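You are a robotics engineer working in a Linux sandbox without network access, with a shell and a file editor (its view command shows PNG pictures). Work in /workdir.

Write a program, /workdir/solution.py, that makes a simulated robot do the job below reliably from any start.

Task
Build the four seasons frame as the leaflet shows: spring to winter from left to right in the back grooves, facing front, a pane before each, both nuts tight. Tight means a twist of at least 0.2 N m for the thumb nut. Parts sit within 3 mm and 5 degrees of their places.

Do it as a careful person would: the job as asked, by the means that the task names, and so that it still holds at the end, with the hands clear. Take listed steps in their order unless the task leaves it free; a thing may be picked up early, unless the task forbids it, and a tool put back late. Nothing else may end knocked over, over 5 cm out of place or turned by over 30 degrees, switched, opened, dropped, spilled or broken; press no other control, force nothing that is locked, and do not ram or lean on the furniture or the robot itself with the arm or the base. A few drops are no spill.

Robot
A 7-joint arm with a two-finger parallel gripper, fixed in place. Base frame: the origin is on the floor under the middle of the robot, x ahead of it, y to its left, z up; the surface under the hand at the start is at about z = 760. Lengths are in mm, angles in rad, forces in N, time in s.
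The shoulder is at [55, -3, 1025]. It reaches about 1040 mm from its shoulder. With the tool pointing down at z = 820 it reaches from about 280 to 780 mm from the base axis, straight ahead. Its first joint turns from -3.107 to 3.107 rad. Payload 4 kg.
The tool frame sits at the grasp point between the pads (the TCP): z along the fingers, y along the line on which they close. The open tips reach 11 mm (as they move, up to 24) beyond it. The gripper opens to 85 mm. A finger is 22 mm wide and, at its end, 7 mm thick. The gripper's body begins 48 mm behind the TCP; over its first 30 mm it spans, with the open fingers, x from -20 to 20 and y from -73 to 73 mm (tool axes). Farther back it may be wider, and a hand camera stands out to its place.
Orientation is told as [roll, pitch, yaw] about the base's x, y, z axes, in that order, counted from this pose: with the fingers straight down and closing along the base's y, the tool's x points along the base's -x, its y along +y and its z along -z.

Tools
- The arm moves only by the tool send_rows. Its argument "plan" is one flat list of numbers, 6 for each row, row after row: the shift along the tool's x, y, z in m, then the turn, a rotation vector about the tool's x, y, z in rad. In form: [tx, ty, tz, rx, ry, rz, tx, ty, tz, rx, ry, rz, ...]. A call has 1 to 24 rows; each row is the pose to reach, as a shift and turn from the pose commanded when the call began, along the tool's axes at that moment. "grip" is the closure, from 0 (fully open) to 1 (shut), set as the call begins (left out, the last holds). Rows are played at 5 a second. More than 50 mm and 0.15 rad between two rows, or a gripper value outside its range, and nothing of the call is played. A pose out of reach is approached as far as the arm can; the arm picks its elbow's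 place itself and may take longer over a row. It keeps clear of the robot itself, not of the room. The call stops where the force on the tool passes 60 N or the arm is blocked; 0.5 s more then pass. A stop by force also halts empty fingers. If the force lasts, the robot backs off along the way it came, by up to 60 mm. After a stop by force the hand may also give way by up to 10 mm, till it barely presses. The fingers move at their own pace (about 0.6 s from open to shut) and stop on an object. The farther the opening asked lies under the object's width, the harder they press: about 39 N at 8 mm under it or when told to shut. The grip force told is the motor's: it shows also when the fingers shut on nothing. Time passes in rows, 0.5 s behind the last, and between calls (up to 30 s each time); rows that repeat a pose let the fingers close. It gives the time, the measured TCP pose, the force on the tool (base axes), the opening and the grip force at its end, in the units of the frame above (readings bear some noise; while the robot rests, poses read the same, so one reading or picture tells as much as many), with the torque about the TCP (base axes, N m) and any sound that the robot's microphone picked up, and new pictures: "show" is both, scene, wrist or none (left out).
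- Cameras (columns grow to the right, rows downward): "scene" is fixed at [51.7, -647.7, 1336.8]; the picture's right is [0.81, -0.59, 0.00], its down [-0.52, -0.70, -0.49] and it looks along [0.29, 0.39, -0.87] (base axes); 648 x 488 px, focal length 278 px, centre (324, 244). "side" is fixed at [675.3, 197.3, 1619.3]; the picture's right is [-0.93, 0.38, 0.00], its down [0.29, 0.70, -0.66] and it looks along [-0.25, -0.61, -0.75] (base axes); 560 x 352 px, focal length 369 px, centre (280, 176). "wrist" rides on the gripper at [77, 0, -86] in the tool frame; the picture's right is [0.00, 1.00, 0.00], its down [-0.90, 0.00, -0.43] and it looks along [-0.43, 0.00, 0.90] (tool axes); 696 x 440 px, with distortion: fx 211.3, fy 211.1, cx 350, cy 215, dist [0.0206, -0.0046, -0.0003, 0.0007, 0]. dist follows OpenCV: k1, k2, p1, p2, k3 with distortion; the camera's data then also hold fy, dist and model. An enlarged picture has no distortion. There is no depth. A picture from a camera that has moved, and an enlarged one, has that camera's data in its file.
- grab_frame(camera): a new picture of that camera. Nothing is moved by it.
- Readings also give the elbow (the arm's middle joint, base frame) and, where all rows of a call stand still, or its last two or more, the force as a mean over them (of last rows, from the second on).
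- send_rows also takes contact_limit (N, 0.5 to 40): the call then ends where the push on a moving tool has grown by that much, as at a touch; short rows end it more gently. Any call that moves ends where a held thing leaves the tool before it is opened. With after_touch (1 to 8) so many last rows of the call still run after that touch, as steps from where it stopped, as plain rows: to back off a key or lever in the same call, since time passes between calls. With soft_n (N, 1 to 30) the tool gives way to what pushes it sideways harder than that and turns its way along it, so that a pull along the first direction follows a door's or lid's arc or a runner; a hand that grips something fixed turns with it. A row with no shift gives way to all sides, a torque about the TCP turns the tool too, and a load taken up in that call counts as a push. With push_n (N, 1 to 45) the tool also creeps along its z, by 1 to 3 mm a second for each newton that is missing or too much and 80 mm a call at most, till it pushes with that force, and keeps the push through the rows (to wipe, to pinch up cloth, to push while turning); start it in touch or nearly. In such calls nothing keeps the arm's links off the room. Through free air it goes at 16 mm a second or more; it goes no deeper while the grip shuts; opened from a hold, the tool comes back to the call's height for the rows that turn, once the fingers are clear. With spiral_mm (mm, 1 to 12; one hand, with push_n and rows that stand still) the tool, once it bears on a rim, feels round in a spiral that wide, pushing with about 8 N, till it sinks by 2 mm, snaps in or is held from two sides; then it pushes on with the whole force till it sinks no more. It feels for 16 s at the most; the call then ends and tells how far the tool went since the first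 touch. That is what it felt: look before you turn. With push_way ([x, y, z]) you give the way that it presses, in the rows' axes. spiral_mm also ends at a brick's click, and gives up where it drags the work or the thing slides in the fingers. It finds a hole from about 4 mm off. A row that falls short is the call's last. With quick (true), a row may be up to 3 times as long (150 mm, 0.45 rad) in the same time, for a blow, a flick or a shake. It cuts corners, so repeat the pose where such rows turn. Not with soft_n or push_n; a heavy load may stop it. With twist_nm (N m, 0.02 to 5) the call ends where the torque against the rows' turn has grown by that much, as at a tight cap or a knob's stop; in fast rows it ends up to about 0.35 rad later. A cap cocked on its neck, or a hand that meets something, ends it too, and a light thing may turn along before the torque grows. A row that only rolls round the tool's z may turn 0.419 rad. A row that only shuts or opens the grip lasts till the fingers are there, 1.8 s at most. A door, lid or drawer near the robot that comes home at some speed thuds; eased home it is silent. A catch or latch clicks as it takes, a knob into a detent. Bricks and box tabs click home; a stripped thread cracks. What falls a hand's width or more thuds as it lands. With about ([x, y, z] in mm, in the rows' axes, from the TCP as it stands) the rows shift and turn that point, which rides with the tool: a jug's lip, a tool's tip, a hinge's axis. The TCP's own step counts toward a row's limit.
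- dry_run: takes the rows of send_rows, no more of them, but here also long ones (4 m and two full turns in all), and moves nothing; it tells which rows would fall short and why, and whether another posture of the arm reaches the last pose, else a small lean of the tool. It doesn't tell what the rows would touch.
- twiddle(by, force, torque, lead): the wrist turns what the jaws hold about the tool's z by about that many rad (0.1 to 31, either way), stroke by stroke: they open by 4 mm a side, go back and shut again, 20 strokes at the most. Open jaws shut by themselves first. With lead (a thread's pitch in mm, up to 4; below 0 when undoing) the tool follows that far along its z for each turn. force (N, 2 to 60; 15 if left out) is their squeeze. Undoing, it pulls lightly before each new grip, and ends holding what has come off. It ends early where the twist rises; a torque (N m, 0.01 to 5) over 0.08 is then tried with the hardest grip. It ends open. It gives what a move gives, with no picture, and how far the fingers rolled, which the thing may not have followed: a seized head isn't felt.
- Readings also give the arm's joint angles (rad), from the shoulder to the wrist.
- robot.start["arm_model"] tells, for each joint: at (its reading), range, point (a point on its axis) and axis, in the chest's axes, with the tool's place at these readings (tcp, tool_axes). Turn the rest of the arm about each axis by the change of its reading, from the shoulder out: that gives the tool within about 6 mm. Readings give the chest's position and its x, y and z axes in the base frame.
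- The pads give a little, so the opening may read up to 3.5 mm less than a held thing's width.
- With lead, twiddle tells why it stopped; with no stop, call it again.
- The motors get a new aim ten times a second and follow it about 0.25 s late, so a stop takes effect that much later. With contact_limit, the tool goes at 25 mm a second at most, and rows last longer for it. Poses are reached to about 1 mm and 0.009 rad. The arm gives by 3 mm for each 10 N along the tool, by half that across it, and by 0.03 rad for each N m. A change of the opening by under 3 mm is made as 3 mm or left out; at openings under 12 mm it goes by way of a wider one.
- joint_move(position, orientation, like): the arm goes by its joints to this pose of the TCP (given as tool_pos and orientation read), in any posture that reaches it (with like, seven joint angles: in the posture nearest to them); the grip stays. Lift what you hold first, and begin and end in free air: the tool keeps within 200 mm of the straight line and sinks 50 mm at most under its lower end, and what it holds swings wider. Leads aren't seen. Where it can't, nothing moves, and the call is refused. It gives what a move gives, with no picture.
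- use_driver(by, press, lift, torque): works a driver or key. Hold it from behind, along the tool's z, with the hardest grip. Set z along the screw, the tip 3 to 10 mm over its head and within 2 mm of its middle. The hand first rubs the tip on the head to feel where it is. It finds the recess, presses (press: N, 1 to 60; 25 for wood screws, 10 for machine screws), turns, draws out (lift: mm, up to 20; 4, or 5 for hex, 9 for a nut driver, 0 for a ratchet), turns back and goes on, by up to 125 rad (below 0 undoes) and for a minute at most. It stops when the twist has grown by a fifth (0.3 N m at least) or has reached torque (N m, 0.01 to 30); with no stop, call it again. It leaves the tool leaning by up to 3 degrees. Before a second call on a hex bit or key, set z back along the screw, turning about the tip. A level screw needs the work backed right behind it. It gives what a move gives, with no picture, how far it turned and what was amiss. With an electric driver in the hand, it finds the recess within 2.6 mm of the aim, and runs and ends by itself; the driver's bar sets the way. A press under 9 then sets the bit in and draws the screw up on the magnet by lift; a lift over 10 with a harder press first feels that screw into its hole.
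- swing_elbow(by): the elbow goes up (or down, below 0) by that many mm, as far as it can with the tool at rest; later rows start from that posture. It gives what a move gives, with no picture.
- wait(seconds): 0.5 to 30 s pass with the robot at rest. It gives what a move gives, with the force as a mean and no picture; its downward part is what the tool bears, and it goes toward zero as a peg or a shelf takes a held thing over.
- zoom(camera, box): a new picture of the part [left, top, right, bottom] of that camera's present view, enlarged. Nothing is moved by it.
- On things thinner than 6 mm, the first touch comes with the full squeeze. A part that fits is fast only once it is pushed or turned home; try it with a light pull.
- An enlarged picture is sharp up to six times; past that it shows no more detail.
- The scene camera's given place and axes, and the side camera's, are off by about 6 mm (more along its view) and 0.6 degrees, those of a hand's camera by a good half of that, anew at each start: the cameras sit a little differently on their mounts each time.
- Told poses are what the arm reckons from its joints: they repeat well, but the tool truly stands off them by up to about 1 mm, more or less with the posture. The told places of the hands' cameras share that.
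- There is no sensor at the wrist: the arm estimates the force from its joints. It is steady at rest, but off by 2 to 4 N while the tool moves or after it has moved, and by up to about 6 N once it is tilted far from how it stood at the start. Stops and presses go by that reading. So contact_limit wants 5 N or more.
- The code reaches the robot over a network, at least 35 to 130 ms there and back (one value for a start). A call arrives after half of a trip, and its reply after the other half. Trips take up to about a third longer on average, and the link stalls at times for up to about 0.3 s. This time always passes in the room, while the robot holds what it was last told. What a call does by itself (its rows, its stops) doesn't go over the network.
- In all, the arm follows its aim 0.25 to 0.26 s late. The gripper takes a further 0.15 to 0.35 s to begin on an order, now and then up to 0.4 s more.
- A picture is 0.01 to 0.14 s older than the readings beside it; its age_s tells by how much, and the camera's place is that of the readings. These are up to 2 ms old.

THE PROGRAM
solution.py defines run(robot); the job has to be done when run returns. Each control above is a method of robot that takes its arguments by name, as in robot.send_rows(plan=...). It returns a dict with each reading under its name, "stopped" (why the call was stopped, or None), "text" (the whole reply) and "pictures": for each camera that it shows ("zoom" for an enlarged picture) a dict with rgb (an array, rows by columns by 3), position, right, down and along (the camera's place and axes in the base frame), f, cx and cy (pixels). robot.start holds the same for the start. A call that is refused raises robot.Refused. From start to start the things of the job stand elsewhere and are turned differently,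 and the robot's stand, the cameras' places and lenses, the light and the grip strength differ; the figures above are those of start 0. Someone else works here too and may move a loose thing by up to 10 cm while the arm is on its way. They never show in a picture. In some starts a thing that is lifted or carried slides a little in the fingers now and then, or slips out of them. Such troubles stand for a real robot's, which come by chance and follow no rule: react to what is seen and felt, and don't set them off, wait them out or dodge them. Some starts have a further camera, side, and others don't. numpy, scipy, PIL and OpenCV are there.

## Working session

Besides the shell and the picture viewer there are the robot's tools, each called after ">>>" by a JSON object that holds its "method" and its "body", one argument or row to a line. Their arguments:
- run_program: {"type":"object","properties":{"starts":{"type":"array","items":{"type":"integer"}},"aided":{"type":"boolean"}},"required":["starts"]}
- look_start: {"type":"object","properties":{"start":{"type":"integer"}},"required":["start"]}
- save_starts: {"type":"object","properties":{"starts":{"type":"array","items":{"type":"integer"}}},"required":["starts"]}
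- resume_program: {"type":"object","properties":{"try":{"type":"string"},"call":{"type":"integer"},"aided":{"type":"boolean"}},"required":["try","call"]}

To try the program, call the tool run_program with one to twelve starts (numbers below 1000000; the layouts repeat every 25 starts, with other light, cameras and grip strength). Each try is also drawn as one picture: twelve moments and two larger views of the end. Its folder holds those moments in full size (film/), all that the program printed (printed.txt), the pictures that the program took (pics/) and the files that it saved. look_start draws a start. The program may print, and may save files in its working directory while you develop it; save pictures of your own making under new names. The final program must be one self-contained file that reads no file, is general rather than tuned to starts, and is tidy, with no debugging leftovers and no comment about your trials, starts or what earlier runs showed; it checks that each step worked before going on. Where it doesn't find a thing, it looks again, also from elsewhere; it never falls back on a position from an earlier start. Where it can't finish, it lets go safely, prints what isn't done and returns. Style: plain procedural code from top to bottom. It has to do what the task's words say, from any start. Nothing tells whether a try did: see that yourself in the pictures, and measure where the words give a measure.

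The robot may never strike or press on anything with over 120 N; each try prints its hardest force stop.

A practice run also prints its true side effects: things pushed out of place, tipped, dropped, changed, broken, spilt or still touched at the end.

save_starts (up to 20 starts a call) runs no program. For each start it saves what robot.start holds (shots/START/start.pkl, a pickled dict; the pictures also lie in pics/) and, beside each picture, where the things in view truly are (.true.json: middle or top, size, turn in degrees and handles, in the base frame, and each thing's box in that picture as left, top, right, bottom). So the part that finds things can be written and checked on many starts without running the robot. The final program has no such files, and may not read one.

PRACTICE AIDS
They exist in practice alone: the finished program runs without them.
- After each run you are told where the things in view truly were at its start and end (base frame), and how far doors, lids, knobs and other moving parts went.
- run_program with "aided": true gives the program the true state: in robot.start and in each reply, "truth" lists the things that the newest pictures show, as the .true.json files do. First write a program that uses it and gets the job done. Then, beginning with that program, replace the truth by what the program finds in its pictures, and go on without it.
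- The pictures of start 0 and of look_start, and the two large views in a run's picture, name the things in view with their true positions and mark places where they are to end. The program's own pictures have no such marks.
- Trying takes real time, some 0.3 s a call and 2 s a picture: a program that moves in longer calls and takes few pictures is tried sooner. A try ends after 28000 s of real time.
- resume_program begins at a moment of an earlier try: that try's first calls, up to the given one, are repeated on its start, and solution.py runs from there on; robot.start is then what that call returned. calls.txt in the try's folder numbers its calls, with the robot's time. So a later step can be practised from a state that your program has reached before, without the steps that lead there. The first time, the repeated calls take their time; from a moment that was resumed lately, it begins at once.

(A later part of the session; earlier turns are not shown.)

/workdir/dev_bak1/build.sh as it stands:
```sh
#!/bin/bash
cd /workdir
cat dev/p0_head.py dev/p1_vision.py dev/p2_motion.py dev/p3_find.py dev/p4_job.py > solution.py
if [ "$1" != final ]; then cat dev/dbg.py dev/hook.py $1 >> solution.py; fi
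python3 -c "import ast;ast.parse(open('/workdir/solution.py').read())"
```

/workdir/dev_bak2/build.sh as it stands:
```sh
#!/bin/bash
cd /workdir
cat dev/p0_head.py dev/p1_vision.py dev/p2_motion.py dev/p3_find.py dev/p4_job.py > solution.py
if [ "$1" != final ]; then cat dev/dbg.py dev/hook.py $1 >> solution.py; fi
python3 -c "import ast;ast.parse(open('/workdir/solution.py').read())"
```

```bash
cd /workdir && cat dev/build.sh && wc -l dev/p*.py && grep -n "debug(\|trace(\|checkpoint(\|truth_in\|truth_nut\|\['reply'\]\|\[\"reply\"\]" dev/p*.py | wc -l
```

```text
#!/bin/bash
cd /workdir
cat dev/p0_head.py dev/p1_vision.py dev/p1b_search.py dev/p2_motion.py dev/p3_find.py dev/p4_take.py dev/p5_job.py > solution.py
if [ "$1" != final ]; then cat dev/dbg.py dev/hook.py $1 >> solution.py; fi
python3 -c "import ast;ast.parse(open('/workdir/solution.py').read())"
   60 dev/p0_head.py
  413 dev/p1_vision.py
  110 dev/p1b_search.py
  234 dev/p2_motion.py
  447 dev/p3_find.py
  421 dev/p4_take.py
  338 dev/p5_job.py
    9 dev/pc.py
 2032 total
43
```

```bash
cd /workdir && grep -n "debug(\|trace(\|checkpoint(\|truth_in\|truth_nut\|\['reply'\]\|\[\"reply\"\]" dev/p*.py | cut -c1-220; cat dev/dbg.py | head -30
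```

```text
dev/p2_motion.py:109:        debug('short', miss.round(2), job['joints'])
dev/p2_motion.py:142:        debug('untwist', job["joints"], job['reply']['time'])
dev/p3_find.py:185:        debug('season gaps', gaps.round(2).tolist())
dev/p3_find.py:220:    debug('ends', [(round(f["quality"], 2), f["count"]) for f in fits])
dev/p3_find.py:232:    debug('likeness', np.round(scores, 2))
dev/p3_find.py:308:    debug('best', round(best["quality"], 2), best["count"], round(merit(best), 1))
dev/p3_find.py:333:    debug('ranked', [(f["frame"][:3, 3].round().tolist(), round(float(f["quality"]), 2), f["count"]) for f in fits[:5]])
dev/p3_find.py:358:    debug('found', part['name'], truth_in(job, part, frame))
dev/p3_find.py:373:    debug('spots', [((corner + cell * p[::-1]).round().tolist(), round(float(score[tuple(p)]), 2)) for p in peaks])
dev/p3_find.py:400:    debug('matches', [(round(float(q), 2), round(np.degrees(lean(f)))) for q, f in matches])
dev/p4_take.py:55:        trace(job, 'missed', inv(grasp) @ job["tool"])
dev/p4_take.py:65:    trace(job, 'gripped', held)
dev/p4_take.py:96:    debug('touch', round(rest[2, 3] - frame[2, 3], 2))
dev/p4_take.py:110:    debug('truth', truth_in(job, part, job['tool'] @ job["held"]))
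dev/p4_take.py:133:    trace(job, 'aligned', inv(mouth) @ job["tool"] @ held @ pose(corner))
dev/p4_take.py:135:    trace(job, 'dipped', inv(mouth) @ job["tool"] @ held @ pose(corner))
dev/p4_take.py:137:    trace(job, 'slid', inv(mouth) @ job["tool"] @ held @ pose(corner))
dev/p4_take.py:140:    trace(job, 'upright', inv(mouth) @ job["tool"] @ held @ pose(corner))
dev/p4_take.py:224:            debug('plan', kind[1], len(grips), round(costs[index], 1), round(more[index], 1))
dev/p4_take.py:255:    trace(job, 'down', inv(rest) @ job["tool"] @ job["held"])
dev/p4_take.py:340:    debug('drag', (inv(job['base']) @ tool)[:3, 2:].T.round(1).tolist(), (job['base'][:3, :3].T @ move).round())
dev/p4_take.py:347:    trace(job, 'pressed', inv(tool) @ job["tool"])
dev/p4_take.py:350:    trace(job, 'dragged', inv(tool) @ job["tool"])
dev/p4_take.py:361:            debug('regrasp', width, 'tool z', (inv(job['base']) @ grasp)[:3, 2].round(2), 'rest', (inv(job['base']) @ rest)[:3, 2:].T.round(1).tolist(), (inv(job['base']) @ rest @ inv(frame) @ grasp)[:
dev/p4_take.py:367:            debug('pinch', plan[1], (inv(job['base']) @ plan[0])[:3, 2:].T.round(1).tolist())
dev/p5_job.py:27:            trace(job, 'home', inv(mouth) @ job["tool"] @ held)
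dev/p5_job.py:50:            trace(job, 'home', inv(base @ part["seat"]) @ job["tool"] @ held)
dev/p5_job.py:79:    debug('rail', moved, truth_in(job, job["part"], job['tool'] @ rough["frame"]), truth_in(job, job["part"], job['tool'] @ job["held"]))
dev/p5_job.py:92:        trace(job, 'aligned', inv(base) @ job["tool"] @ held)
dev/p5_job.py:94:        trace(job, 'home', inv(base) @ job["tool"] @ held)
dev/p5_job.py:121:    debug('seated', difference(frame, found["frame"]).round(3), truth_in(job, part, frame), likeness(part, [view], frame, boxes) if part["name"] == "picture" else '')
dev/p5_job.py:178:    debug('nut', 'lean %.0f' % np.degrees(lean(nut)), nut_middle(nut).round(1), truth_in(job, job['part'], nut))
dev/p5_job.py:190:    trace(job, 'gripped', held)
dev/p5_job.py:213:        trace(job, 'aligned', inv(stud) @ job['tool'] @ held)
dev/p5_job.py:215:        trace(job, 'touched', inv(stud) @ job['tool'] @ held)
dev/p5_job.py:219:            trace(job, 'felt', inv(stud) @ job['tool'] @ held)
dev/p5_job.py:244:    debug('nut height', found["frame"][2, 3] - stud[2, 3])
dev/p5_job.py:257:            debug('before', truth_nut(job, stud_top(job, part)))
dev/p5_job.py:259:            debug('after', truth_nut(job, stud_top(job, part)))
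dev/p5_job.py:288:            debug('calib', difference(np.eye(4), job["correction"]).round(4), job["base"][:3, 3], np.degrees(heading(job["base"])))
dev/p5_job.py:304:                checkpoint(job)
dev/p5_job.py:309:        checkpoint(job)
dev/p5_job.py:332:        checkpoint(job)
def draw(view, part, res, i=0, guess=None):
    im=view['rgb'].copy()
    if 'pieces' not in res: return im
    p=res['pieces']; m=p['view']==i
    uv=project(view,apply(res['frame'],p['points'][m])); n=p['normal'][m]; s=res['support'][m]/p['weight'][m]
    for u,nn,ss in zip(uv,n,s):
        t=np.array([nn[1],-nn[0]])*4
        cv2.line(im,tuple(np.rint((u-t)*16).astype(int)),tuple(np.rint((u+t)*16).astype(int)),(0,255,0) if ss>.3 else (255,0,0),1,cv2.LINE_AA,4)
    return im
def told(pic):
    A=np.array([pic['right'],pic['down'],pic['along']],float).T
    return pose(pic['position'],Rotation.from_matrix(A).as_matrix())
def edge_resid(views,part,res):
    p=res['pieces']; out={}
    for k in range(len(p['edge'])):
        if res['support'][k]<.15: continue
        v=views[p['view'][k]]
        r=(res['matches'][k]-project(v,apply(res['frame'],p['points'][k])))@p['normal'][k]
        out.setdefault(p['edge'][k],[]).append((r,p['jacobian'][k,:3]))
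    for e,l in sorted(out.items()):
        J=np.array([x[1] for x in l]); r=np.array([x[0] for x in l])
        d=np.linalg.solve(J.T@J+np.eye(3)*.5,J.T@r)
        print(part['edges'][e].round(1).tolist(),len(l),d.round(2))
```

```bash
cd /workdir && cat dev/p0_head.py dev/p5_job.py
```

```text
"""Builds the four seasons frame: posts, pictures, panes, top rail and thumb nuts.

Lengths are in mm and angles in rad. Poses are 4 x 4 matrices in the robot's base frame.
"""
from itertools import permutations, product

import cv2
import numpy as np
from numpy.linalg import inv
from scipy.ndimage import gaussian_filter1d, grey_dilation
from scipy.optimize import least_squares, linear_sum_assignment
from scipy.spatial.distance import cdist
from scipy.spatial.transform import Rotation

# The kit's measures. Heights on the frame count from the top face of its base.
TABLE_Z = 760.0
BASE_HEIGHT = 20.0
BASE_HALF_WIDTH = 33.9
PITCH = 63.4
MORTISES = (-PITCH, 0.0, PITCH)
BAYS = (-1.5 * PITCH, -0.5 * PITCH, 0.5 * PITCH, 1.5 * PITCH)
GROOVE_Y = 4.8
POST_TOP = 88.0
POST_LENGTH = 102.0
TENON = 14.0
STUD_X = 128.7
STUD_TOP = 108.0
PLATE_WIDTH, PLATE_HEIGHT = 56.0, 86.0
RAIL_LENGTH, RAIL_WIDTH, RAIL_HEIGHT = 280.0, 28.0, 10.0
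NUT_RADIUS, NUT_HEIGHT, WHEEL_HEIGHT = 12.75, 13.0, 9.0
NUT_TOP = POST_TOP + RAIL_HEIGHT + NUT_HEIGHT
THREAD_PITCH = 1.0
NUT_GRIP = 8.5
RUN_DOWN_TORQUE, FINAL_TORQUE = 0.3, 0.45
# Where the fingertips usually grip each part, and its width there.
USUAL_GRIPS = {"post": ((0, 0, POST_LENGTH - 32), 14), "picture": ((0, 0, PLATE_HEIGHT - 33), 3),
               "pane": ((0, 0, PLATE_HEIGHT - 30), 3), "rail": ((38, 0, -3), RAIL_WIDTH)}
BOARD_HEIGHT = 8.0
HOLDER_HEIGHT = 16.0
CARRY_Z = TABLE_Z + 157
# The colour of each picture's tree, as a share of its white border's.
SEASONS = {"spring": (0.86, 0.56, 0.70), "summer": (0.40, 0.58, 0.34),
           "autumn": (0.75, 0.42, 0.22), "winter": (0.47, 0.51, 0.63)}

# The robot.
TOOL_DOWN = np.diag([-1.0, 1.0, -1.0])
UPPER_ARM, FOREARM, WRIST_TO_TCP = 420.8, 314.4, 310.0
NEAR_REACH, EASY_REACH, FULL_REACH = 290.0, 716.0, 724.0
WRIST_LIMITS, STRAIGHT_WRIST_LIMITS = (2.2, 1.9, 2.95), (1.1, 0.4, 1.6)
PLAY, APPROACH, STEEPEST = 12.0, 45.0, 1.1
NUT_PITCHES = (-0.7, 1.08)
FRONT_EYES = ((-120, -110, 0.44), (-120, 110, 0.44), (10, 0, 0.3))
REAR_EYES = ((110, -110, -0.1), (110, 110, -0.1), (10, 0, 0.1))
HAND_MARKS = np.array([(0.0, 0, 20), (0, 0, -30)])


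class Setback(Exception):
    """A step did not work out as planned."""




# ---------------------------------------------------------------- fitting the parts into the frame

def view_base(job, part, x):
    """A view of a stretch of the base, past the part in the fingers."""
    view = look(job, apply(job["base"], list(product((x - 70, x + 70), (-34, 34), (0, 60)))), 5)
    cover = [(frame, limits + (-1.5, 1.5)) for frame, limits in placed_boxes(part["model"], job["tool"] @ job["held"])]
    return dict(view, boxes=view["boxes"] + cover)


def sight_base(job, part, x):
    """Measures the base anew where the part in the fingers is to go."""
    if not sight_assembly(job, "base", [view_base(job, part, x)], (1, 1, 0.3, 0.001, 0.001, 0.002)):
        raise gone(job, "base")
    return job["base"]


def insert_post(job, part):
    x = part["seat"][0, 3]
    sy = 1 if x >= 0 else -1
    for sx in (1, -1, 1, -1):
        held = measure_held(job, part, job["base"] @ pose((x, 21, 0)) @ QUARTER_TURN, 2.5)
        mouth = sight_base(job, part, x) @ pose((x, 0, 0)) @ QUARTER_TURN
        if enter_corner_first(job, held, mouth, (8 * sx, 3 * sy, 0), 0.35, (-0.21 * sy, 0.09 * sx, 0), 2.6):
            follow(job, [raised(job["aim"], -TENON)], 2, contact_limit=12)
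            trace(job, 'home', inv(mouth) @ job["tool"] @ held)
            if height_over(job, held, mouth) < 1.5 - TENON:
                release(job, 28)
                part["set down"] = True
                glide(job, [raised(job["tool"], 70)])
                return
    raise Setback("a post did not go into its mortise")


def insert_plate(job, part, twin, slack):
    """Slides a picture or a pane, turned as twin says, down its grooves as far as the hand has room, and lets go."""
    x, y = part["seat"][:2, 3]
    inward, opening = -np.sign(x), job["hold width"] + PLAY
    for side, slack in ((-inward, slack), (inward, slack), (-inward, 3.0), (inward, 3.0)):
        held = measure_held(job, part, job["base"] @ pose((x + inward * PITCH / 2, 0, POST_TOP)) @ twin, slack) @ twin
        base = sight_base(job, part, x)
        mouth = base @ pose((x, y, POST_TOP))
        if enter_corner_first(job, held, mouth, (side * PLATE_WIDTH / 2, 0, 0), 0.7, (0, side * 0.14, 0), 4.0):
            tools = [raised(job["tool"], -depth) for depth in np.arange(height_over(job, held, base) + 3)]
            gaps = hand_gaps(tools, opening, placed_boxes(assembly(job, "base"), base)).min(1)
            sink = np.sum(np.minimum.accumulate(gaps) > 2.5)
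            start = job["tool"][2, 3]
            follow(job, [raised(job["aim"], -sink)], 5, contact_limit=10)
            trace(job, 'home', inv(base @ part["seat"]) @ job["tool"] @ held)
            if start - job["tool"][2, 3] > sink - 5:
                release(job, opening + 1)
                part.update({"last seen": base @ part["seat"] @ twin, "set down": True})
                draw_back(job)
                return
    raise Setback("a %s did not go into its grooves" % part["name"])


def sight_studs(job, part):
    """Measures the base by both its ends, with the rail held aside where it hides nothing."""
    views = []
    for aside, x in (((-190, -70), -85), ((0, -98), 75)):
        travel(job, within_reach(job, job["base"] @ pose((*aside, STUD_TOP + 30)) @ inv(job["held"])))
        views.append(view_base(job, part, x))
    found = fit(views, BASE, job["base"], (1, 1, 0.3, 0.001, 0.001, 0.008), known_boxes(job))
    if found["quality"] < 0.3:
        raise gone(job, "base")
    job["base"] = levelled(found["frame"], job["base"][2, 3])
    return job["base"]


def measure_rail(job):
    """Finds how the rail sits in the fingers, in which it may have slid or swung, by the outline of its near end."""
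    views = [in_hand(job, look(job, apply(job["tool"], list(product((12, 108), (-20, 20), (-5, 12))))))]
    guesses = [swung(job, angle, (0, 0, drop)) for angle in (-0.2, 0, 0.2) for drop in (0, 8)]
    rough = max((fit(views, RAIL_END, guess, (5, 0.6, 4, 0.002, 0.08, 0.002)) for guess in guesses), key=evidence)
    moved = np.linalg.norm(difference(job["held"], rough["frame"])[:3]) > 5
    job["held"] = fit(views, RAIL_END, rough["frame"] if moved else job["held"], (3, 0.4, 0.5, 0.002, 0.005, 0.001))["frame"]
    debug('rail', moved, truth_in(job, job["part"], job['tool'] @ rough["frame"]), truth_in(job, job["part"], job['tool'] @ job["held"]))
    return job["held"]


def lay_rail(job, part):
    """Lowers the rail onto the studs. If its hidden end misses, it is tried a little to either side."""
    stud = pose((STUD_X, 0, STUD_TOP))
    for turn in (0, 0.007, -0.007, 0, 0.012, -0.012):
        base = sight_studs(job, part)
        held = measure_rail(job)
        over = base @ stud @ pose((0, 0, STUD_TOP), rot_z(turn)) @ inv(stud) @ inv(held)
        travel(job, raised(over, 30))
        align(job, raised(over, 7), held[:3, 3])
        trace(job, 'aligned', inv(base) @ job["tool"] @ held)
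        follow(job, [raised(job["aim"], POST_TOP - STUD_TOP - 12)], 1.5, contact_limit=8)
        trace(job, 'home', inv(base) @ job["tool"] @ held)
        if height_over(job, held, base) < POST_TOP + 5:
            release(job, 46)
            part["set down"] = True
            draw_back(job)
            return
    raise Setback("the rail did not go onto the studs")


def at_seat(job, part, frame):
    """Whether a part with this pose is in its seat."""
    twins = part["model"]["twins"][:{"picture": 1, "post": 2}.get(part["name"], 4)]
    misses = [difference(job["base"] @ part["seat"], frame @ twin) for twin in twins]
    return any(np.abs(miss[:3]).max() < 2.4 and np.abs(miss[3:]).max() < 0.06 for miss in misses)


def looks_seated(job, part):
    """Looks at a part's seat and tells whether the part is in it."""
    base, spread = job["base"], (1, 1, 3, 0.01, 0.01, 0.01)
    if part["model"] is PLATE:
        travel(job, camera_pose(job, apply(base, (part["seat"][0, 3] + 30, -90, 250)), heading(base)))
    elif part["model"] is RAIL:
        travel(job, camera_pose(job, apply(base, (0, -8, 290)), heading(base) + np.pi / 2, 0.4))
        spread = (1.5, 2, 6, 0.01, 0.05, 0.012)
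    frame, boxes = base @ part["seat"], known_boxes(job, part)
    view = look(job, corners(part["model"], frame))
    found = fit([view], part["model"], frame, spread, boxes)
    debug('seated', difference(frame, found["frame"]).round(3), truth_in(job, part, frame), likeness(part, [view], frame, boxes) if part["name"] == "picture" else '')
    if part["name"] == "picture" and likeness(part, [view], frame, boxes) < 0.5:
        return False
    return found["quality"] > 0.35 and at_seat(job, part, found["frame"])


def fit_part(job, part):
    """One attempt at a post, picture, pane or the rail, wherever it is. Tells whether it is now in its seat."""
    if part["seat"] is None:
        read_seasons(job)
    frame = sight_stored(job, part) if part["state"] == "stored" else find_loose(job, part)
    for other in [part] if part["name"] == "picture" else job["parts"]:
        if other["name"] == part["name"] and other["state"] != "built" and at_seat(job, other, frame):
            part["seat"], other["seat"] = other["seat"], part["seat"]
            return True
    if part["name"] != "picture" and abs(wrap(heading(frame) - bearing(frame))) > 2.5:
        frame = frame @ part["model"]["twins"][1]
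    grasp = usual_grasp(job, part, frame) if len(part["tried"]) < 2 else None
    if grasp is None:
        make_handy(job, part, frame)
        return False
    take(job, part, frame, grasp, USUAL_GRIPS[part["name"]][1])
    if part["name"] == "post":
        insert_post(job, part)
    elif part["name"] == "rail":
        lay_rail(job, part)
    else:
        insert_plate(job, part, np.eye(4), 0.6)
    return looks_seated(job, part)


# ---------------------------------------------------------------- the thumb nuts

def nut_grasp(job, part, nut, spots):
    """The best tool pose on a nut's wheel, or None. It is chosen so that the hand can then tip the nut upright."""
    axis = apply(nut, [(0, 0, -z) for z in np.arange(0.5, WHEEL_HEIGHT)])
    tip, floor = fingertip(2 * NUT_RADIUS), corners(NUT, nut)[:, 2].min()
    tools, costs = [], []
    for turn, pitch, aside, lift in product(np.radians(range(-160, 161, 10)), np.radians(range(-44, 45, 4)),
                                            (0, -7, 7), (0, 3)):
        tool = tool_pose(axis.mean(0), bearing(nut) + turn, pitch) @ pose((aside, 0, NUT_GRIP - WHEEL_HEIGHT / 2 - tip))
        if abs(tool[:3, 1] @ nut[:3, 2]) < 0.2:
            tool = raised(tool, lift + max(floor + 1.5 - apply(tool, [(-11, 0, tip), (11, 0, tip)])[:, 2].min(), 0))
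            held, line = inv(tool) @ nut, apply(inv(tool), axis)
            covered = np.sum((np.abs(line[:, 0]) < 10.5) & (line[:, 2] < tip - 0.5))
            slant = np.arctan2(held[0, 2], -held[2, 2])
            if covered >= 3:
                tools.append(tool)
                costs.append(0.1 * abs(turn) + 0.2 * abs(aside) + 20 * abs(held[1, 2]) + 20 / covered
                             + 10 * (abs(slant) > 0.05) + 25 * abs(slant - np.clip(slant, *NUT_PITCHES)))
    costs += grasp_costs(job, tools, 2 * NUT_RADIUS, known_boxes(job) + nut_boxes(spots)) + repeat_costs(part, tools)
    return tools[np.argmin(costs)] if np.isfinite(costs.min()) and len(part["tried"]) < 4 else None


def take_nut(job, part):
    """Grips a loose nut by its wheel and tells whether it is held squarely. If not, it is left lying more handily."""
    nut, spots = find_nut(job)
    debug('nut', 'lean %.0f' % np.degrees(lean(nut)), nut_middle(nut).round(1), truth_in(job, job['part'], nut))
    grasp = nut_grasp(job, part, nut, spots)
    if grasp is None:
        shove(job, part, nut)
        return False
    travel(job, within_reach(job, grasp @ pose((0, 0, -APPROACH))), grip=closure(2 * NUT_RADIUS + PLAY))
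    found = fit([look(job, around(nut_middle(nut), 25))], NUT, nut, (1, 1, 0.5, 0.01, 0.01, 0), known_boxes(job))
    if found["count"] > 20 and found["quality"] < 0.3:
        part["tried"].append(grasp)
        raise Setback("a thumb nut is no longer where it was")
    close_on(job, part, grasp, 2 * NUT_RADIUS)
    held = inv(job["tool"]) @ nut
    trace(job, 'gripped', held)
    job.update({"held": held, "hold width": 2 * NUT_RADIUS - 2})
    glide(job, [raised(job["aim"], 20)], 10)
    if lean(nut) > 0.05 or -held[2, 2] < np.cos(0.05):
        lay_nut_flat(job, spots)
        return False
    job["held"] = pose((held[0, 3], 0, held[2, 3]), np.diag([1.0, -1, -1]))
    return True


def stud_top(job, part):
    return job["base"] @ pose((part["seat"][0, 3], 0, STUD_TOP))


def set_nut_on_stud(job, part):
    for _ in range(5):
        hover = raised(stud_top(job, part), NUT_HEIGHT + 32) @ inv(job["held"])
        travel(job, hover)
        view = look(job, around(apply(job["tool"] @ job["held"], (0, 0, 0)), 20))
        held = job["held"] = fit([in_hand(job, view)], NUT, job["held"], (2, 0.5, 1.2, 0.01, 0.05, 0))["frame"]
        sight_base(job, part, part["seat"][0, 3] - 20)
        stud = stud_top(job, part)
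        align(job, raised(stud, NUT_HEIGHT + 4) @ inv(held), held[:3, 3])
        trace(job, 'aligned', inv(stud) @ job['tool'] @ held)
        touch(job, 14)
        trace(job, 'touched', inv(stud) @ job['tool'] @ held)
        if height_over(job, held, stud) > NUT_HEIGHT - 2:
            follow(job, [job["aim"]] * 2, push_n=8, spiral_mm=2.5)
            job["aim"] = job["tool"]
            trace(job, 'felt', inv(stud) @ job['tool'] @ held)
        if height_over(job, held, stud) < NUT_HEIGHT - 2:
            job["held"] = None
            return
    raise Setback("a thumb nut did not go onto its stud")


def twiddle(job, angle, torque, **options):
    """Turns the nut between the fingers down its thread. Tells whether the twist rose before the angle was done."""
    reply = note(job, job["robot"].twiddle(by=angle, lead=THREAD_PITCH, torque=torque, **options))
    job["aim"] = job["tool"]
    return "twist" in str(reply["stopped"])


def over_stud(job, part, height):
    """The tool pose that grips a nut whose top is this high above its stud's top."""
    stud = stud_top(job, part)
    return tool_pose(apply(stud, (0, 0, height + fingertip(2 * NUT_RADIUS) - NUT_GRIP)), heading(stud))


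def nut_height(job, part):
    """Looks at a stud from above. Tells how far its nut's top lies over its own, or None if it has no nut."""
    stud = stud_top(job, part)
    travel(job, over_stud(job, part, NUT_HEIGHT + 22), grip=closure(44))
    found = fit([look(job, around(stud[:3, 3], 28))], NUT, raised(stud, 7), (0.5, 0.5, 4, 0.005, 0.005, 0))
    debug('nut height', found["frame"][2, 3] - stud[2, 3])
    return found["frame"][2, 3] - stud[2, 3] if found["quality"] > 0.35 else None


def screw_down(job, part, stopped):
    """Turns the nut on a stud down until it bears on the rail, then tightens it. Tells whether that worked."""
    for _ in range(8):
        height = nut_height(job, part)
        if height is None:
            return False
        glide(job, [over_stud(job, part, height + 8)], 15, grip=closure(36))
        align(job, over_stud(job, part, height), (0, 0, fingertip(2 * NUT_RADIUS)))
        if stopped and height < NUT_TOP - STUD_TOP + 2.2:
            debug('before', truth_nut(job, stud_top(job, part)))
            twiddle(job, 1.0, FINAL_TORQUE, force=60)
            debug('after', truth_nut(job, stud_top(job, part)))
            glide(job, [raised(job["aim"], 50)], grip=closure(44))
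            return True
        stopped = twiddle(job, 31.0, RUN_DOWN_TORQUE)
    return False


def fit_nut(job, part):
    """One attempt at a thumb nut. Tells whether it is now tight."""
    if part["state"] == "stored" or nut_height(job, part) is None:
        if not take_nut(job, part):
            return False
        part["state"] = "loose"
        set_nut_on_stud(job, part)
        twiddle(job, 6.0, RUN_DOWN_TORQUE)
    return screw_down(job, part, part["state"] == "built")


# ---------------------------------------------------------------- the whole job

def find_work(job):
    """Finds the base and the boards, and calibrates the hand's camera on the base."""
    for _ in range(3):
        try:
            job["missing"] = list(ASSEMBLIES)
            survey(job)
            if job["base"][:2, 1] @ job["base"][:2, 3] < 0:
                job["base"] = turned_round(job["base"])
            calibrate(job)
            debug('calib', difference(np.eye(4), job["correction"]).round(4), job["base"][:3, 3], np.degrees(heading(job["base"])))
            return
        except Setback as trouble:
            print("Setback:", trouble)
    raise Setback("the kit was not found")


def install(job, part):
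    """Works at one part until it is in its place, starting afresh from what is seen after each setback."""
    job["part"] = part
    for _ in range(18):
        try:
            if job["missing"]:
                survey(job)
            if fit_nut(job, part) if part["name"] == "nut" else fit_part(job, part):
                part["state"] = "built"
                checkpoint(job)
                return
        except (Setback, job["robot"].Refused) as trouble:
            print("Setback:", trouble)
            let_go(job)
        checkpoint(job)
    raise Setback("a %s could not be fitted" % part["name"])


def build(job):
    """Fits all parts in order, then tightens the first nut once more, since the second has drawn the rail down."""
    for part in job["parts"]:
        if part["state"] != "built":
            install(job, part)
    install(job, job["parts"][-2])
    travel(job, survey_pose(bearing(job["base"])))


def run(robot):
    start = robot.start
    job = {"robot": robot, "parts": kit_parts(), "held": None, "correction": np.eye(4),
           "lens": start["pictures"]["wrist"],
           "shoulder": np.add(start["arm_model"]["point"][1], start["chest position"])}
    note(job, start)
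    job["aim"] = job["tool"]
    job["mount"] = inv(job["tool"]) @ picture_frame(job["lens"])
    try:
        find_work(job)
        checkpoint(job)
        build(job)
        print("The frame is built and both nuts are tight.")
    except (Setback, robot.Refused) as trouble:
        print("Stopped:", trouble)
        let_go(job)
        print("Not done:", ", ".join(p["name"] for p in job["parts"] if p["state"] != "built"))
```

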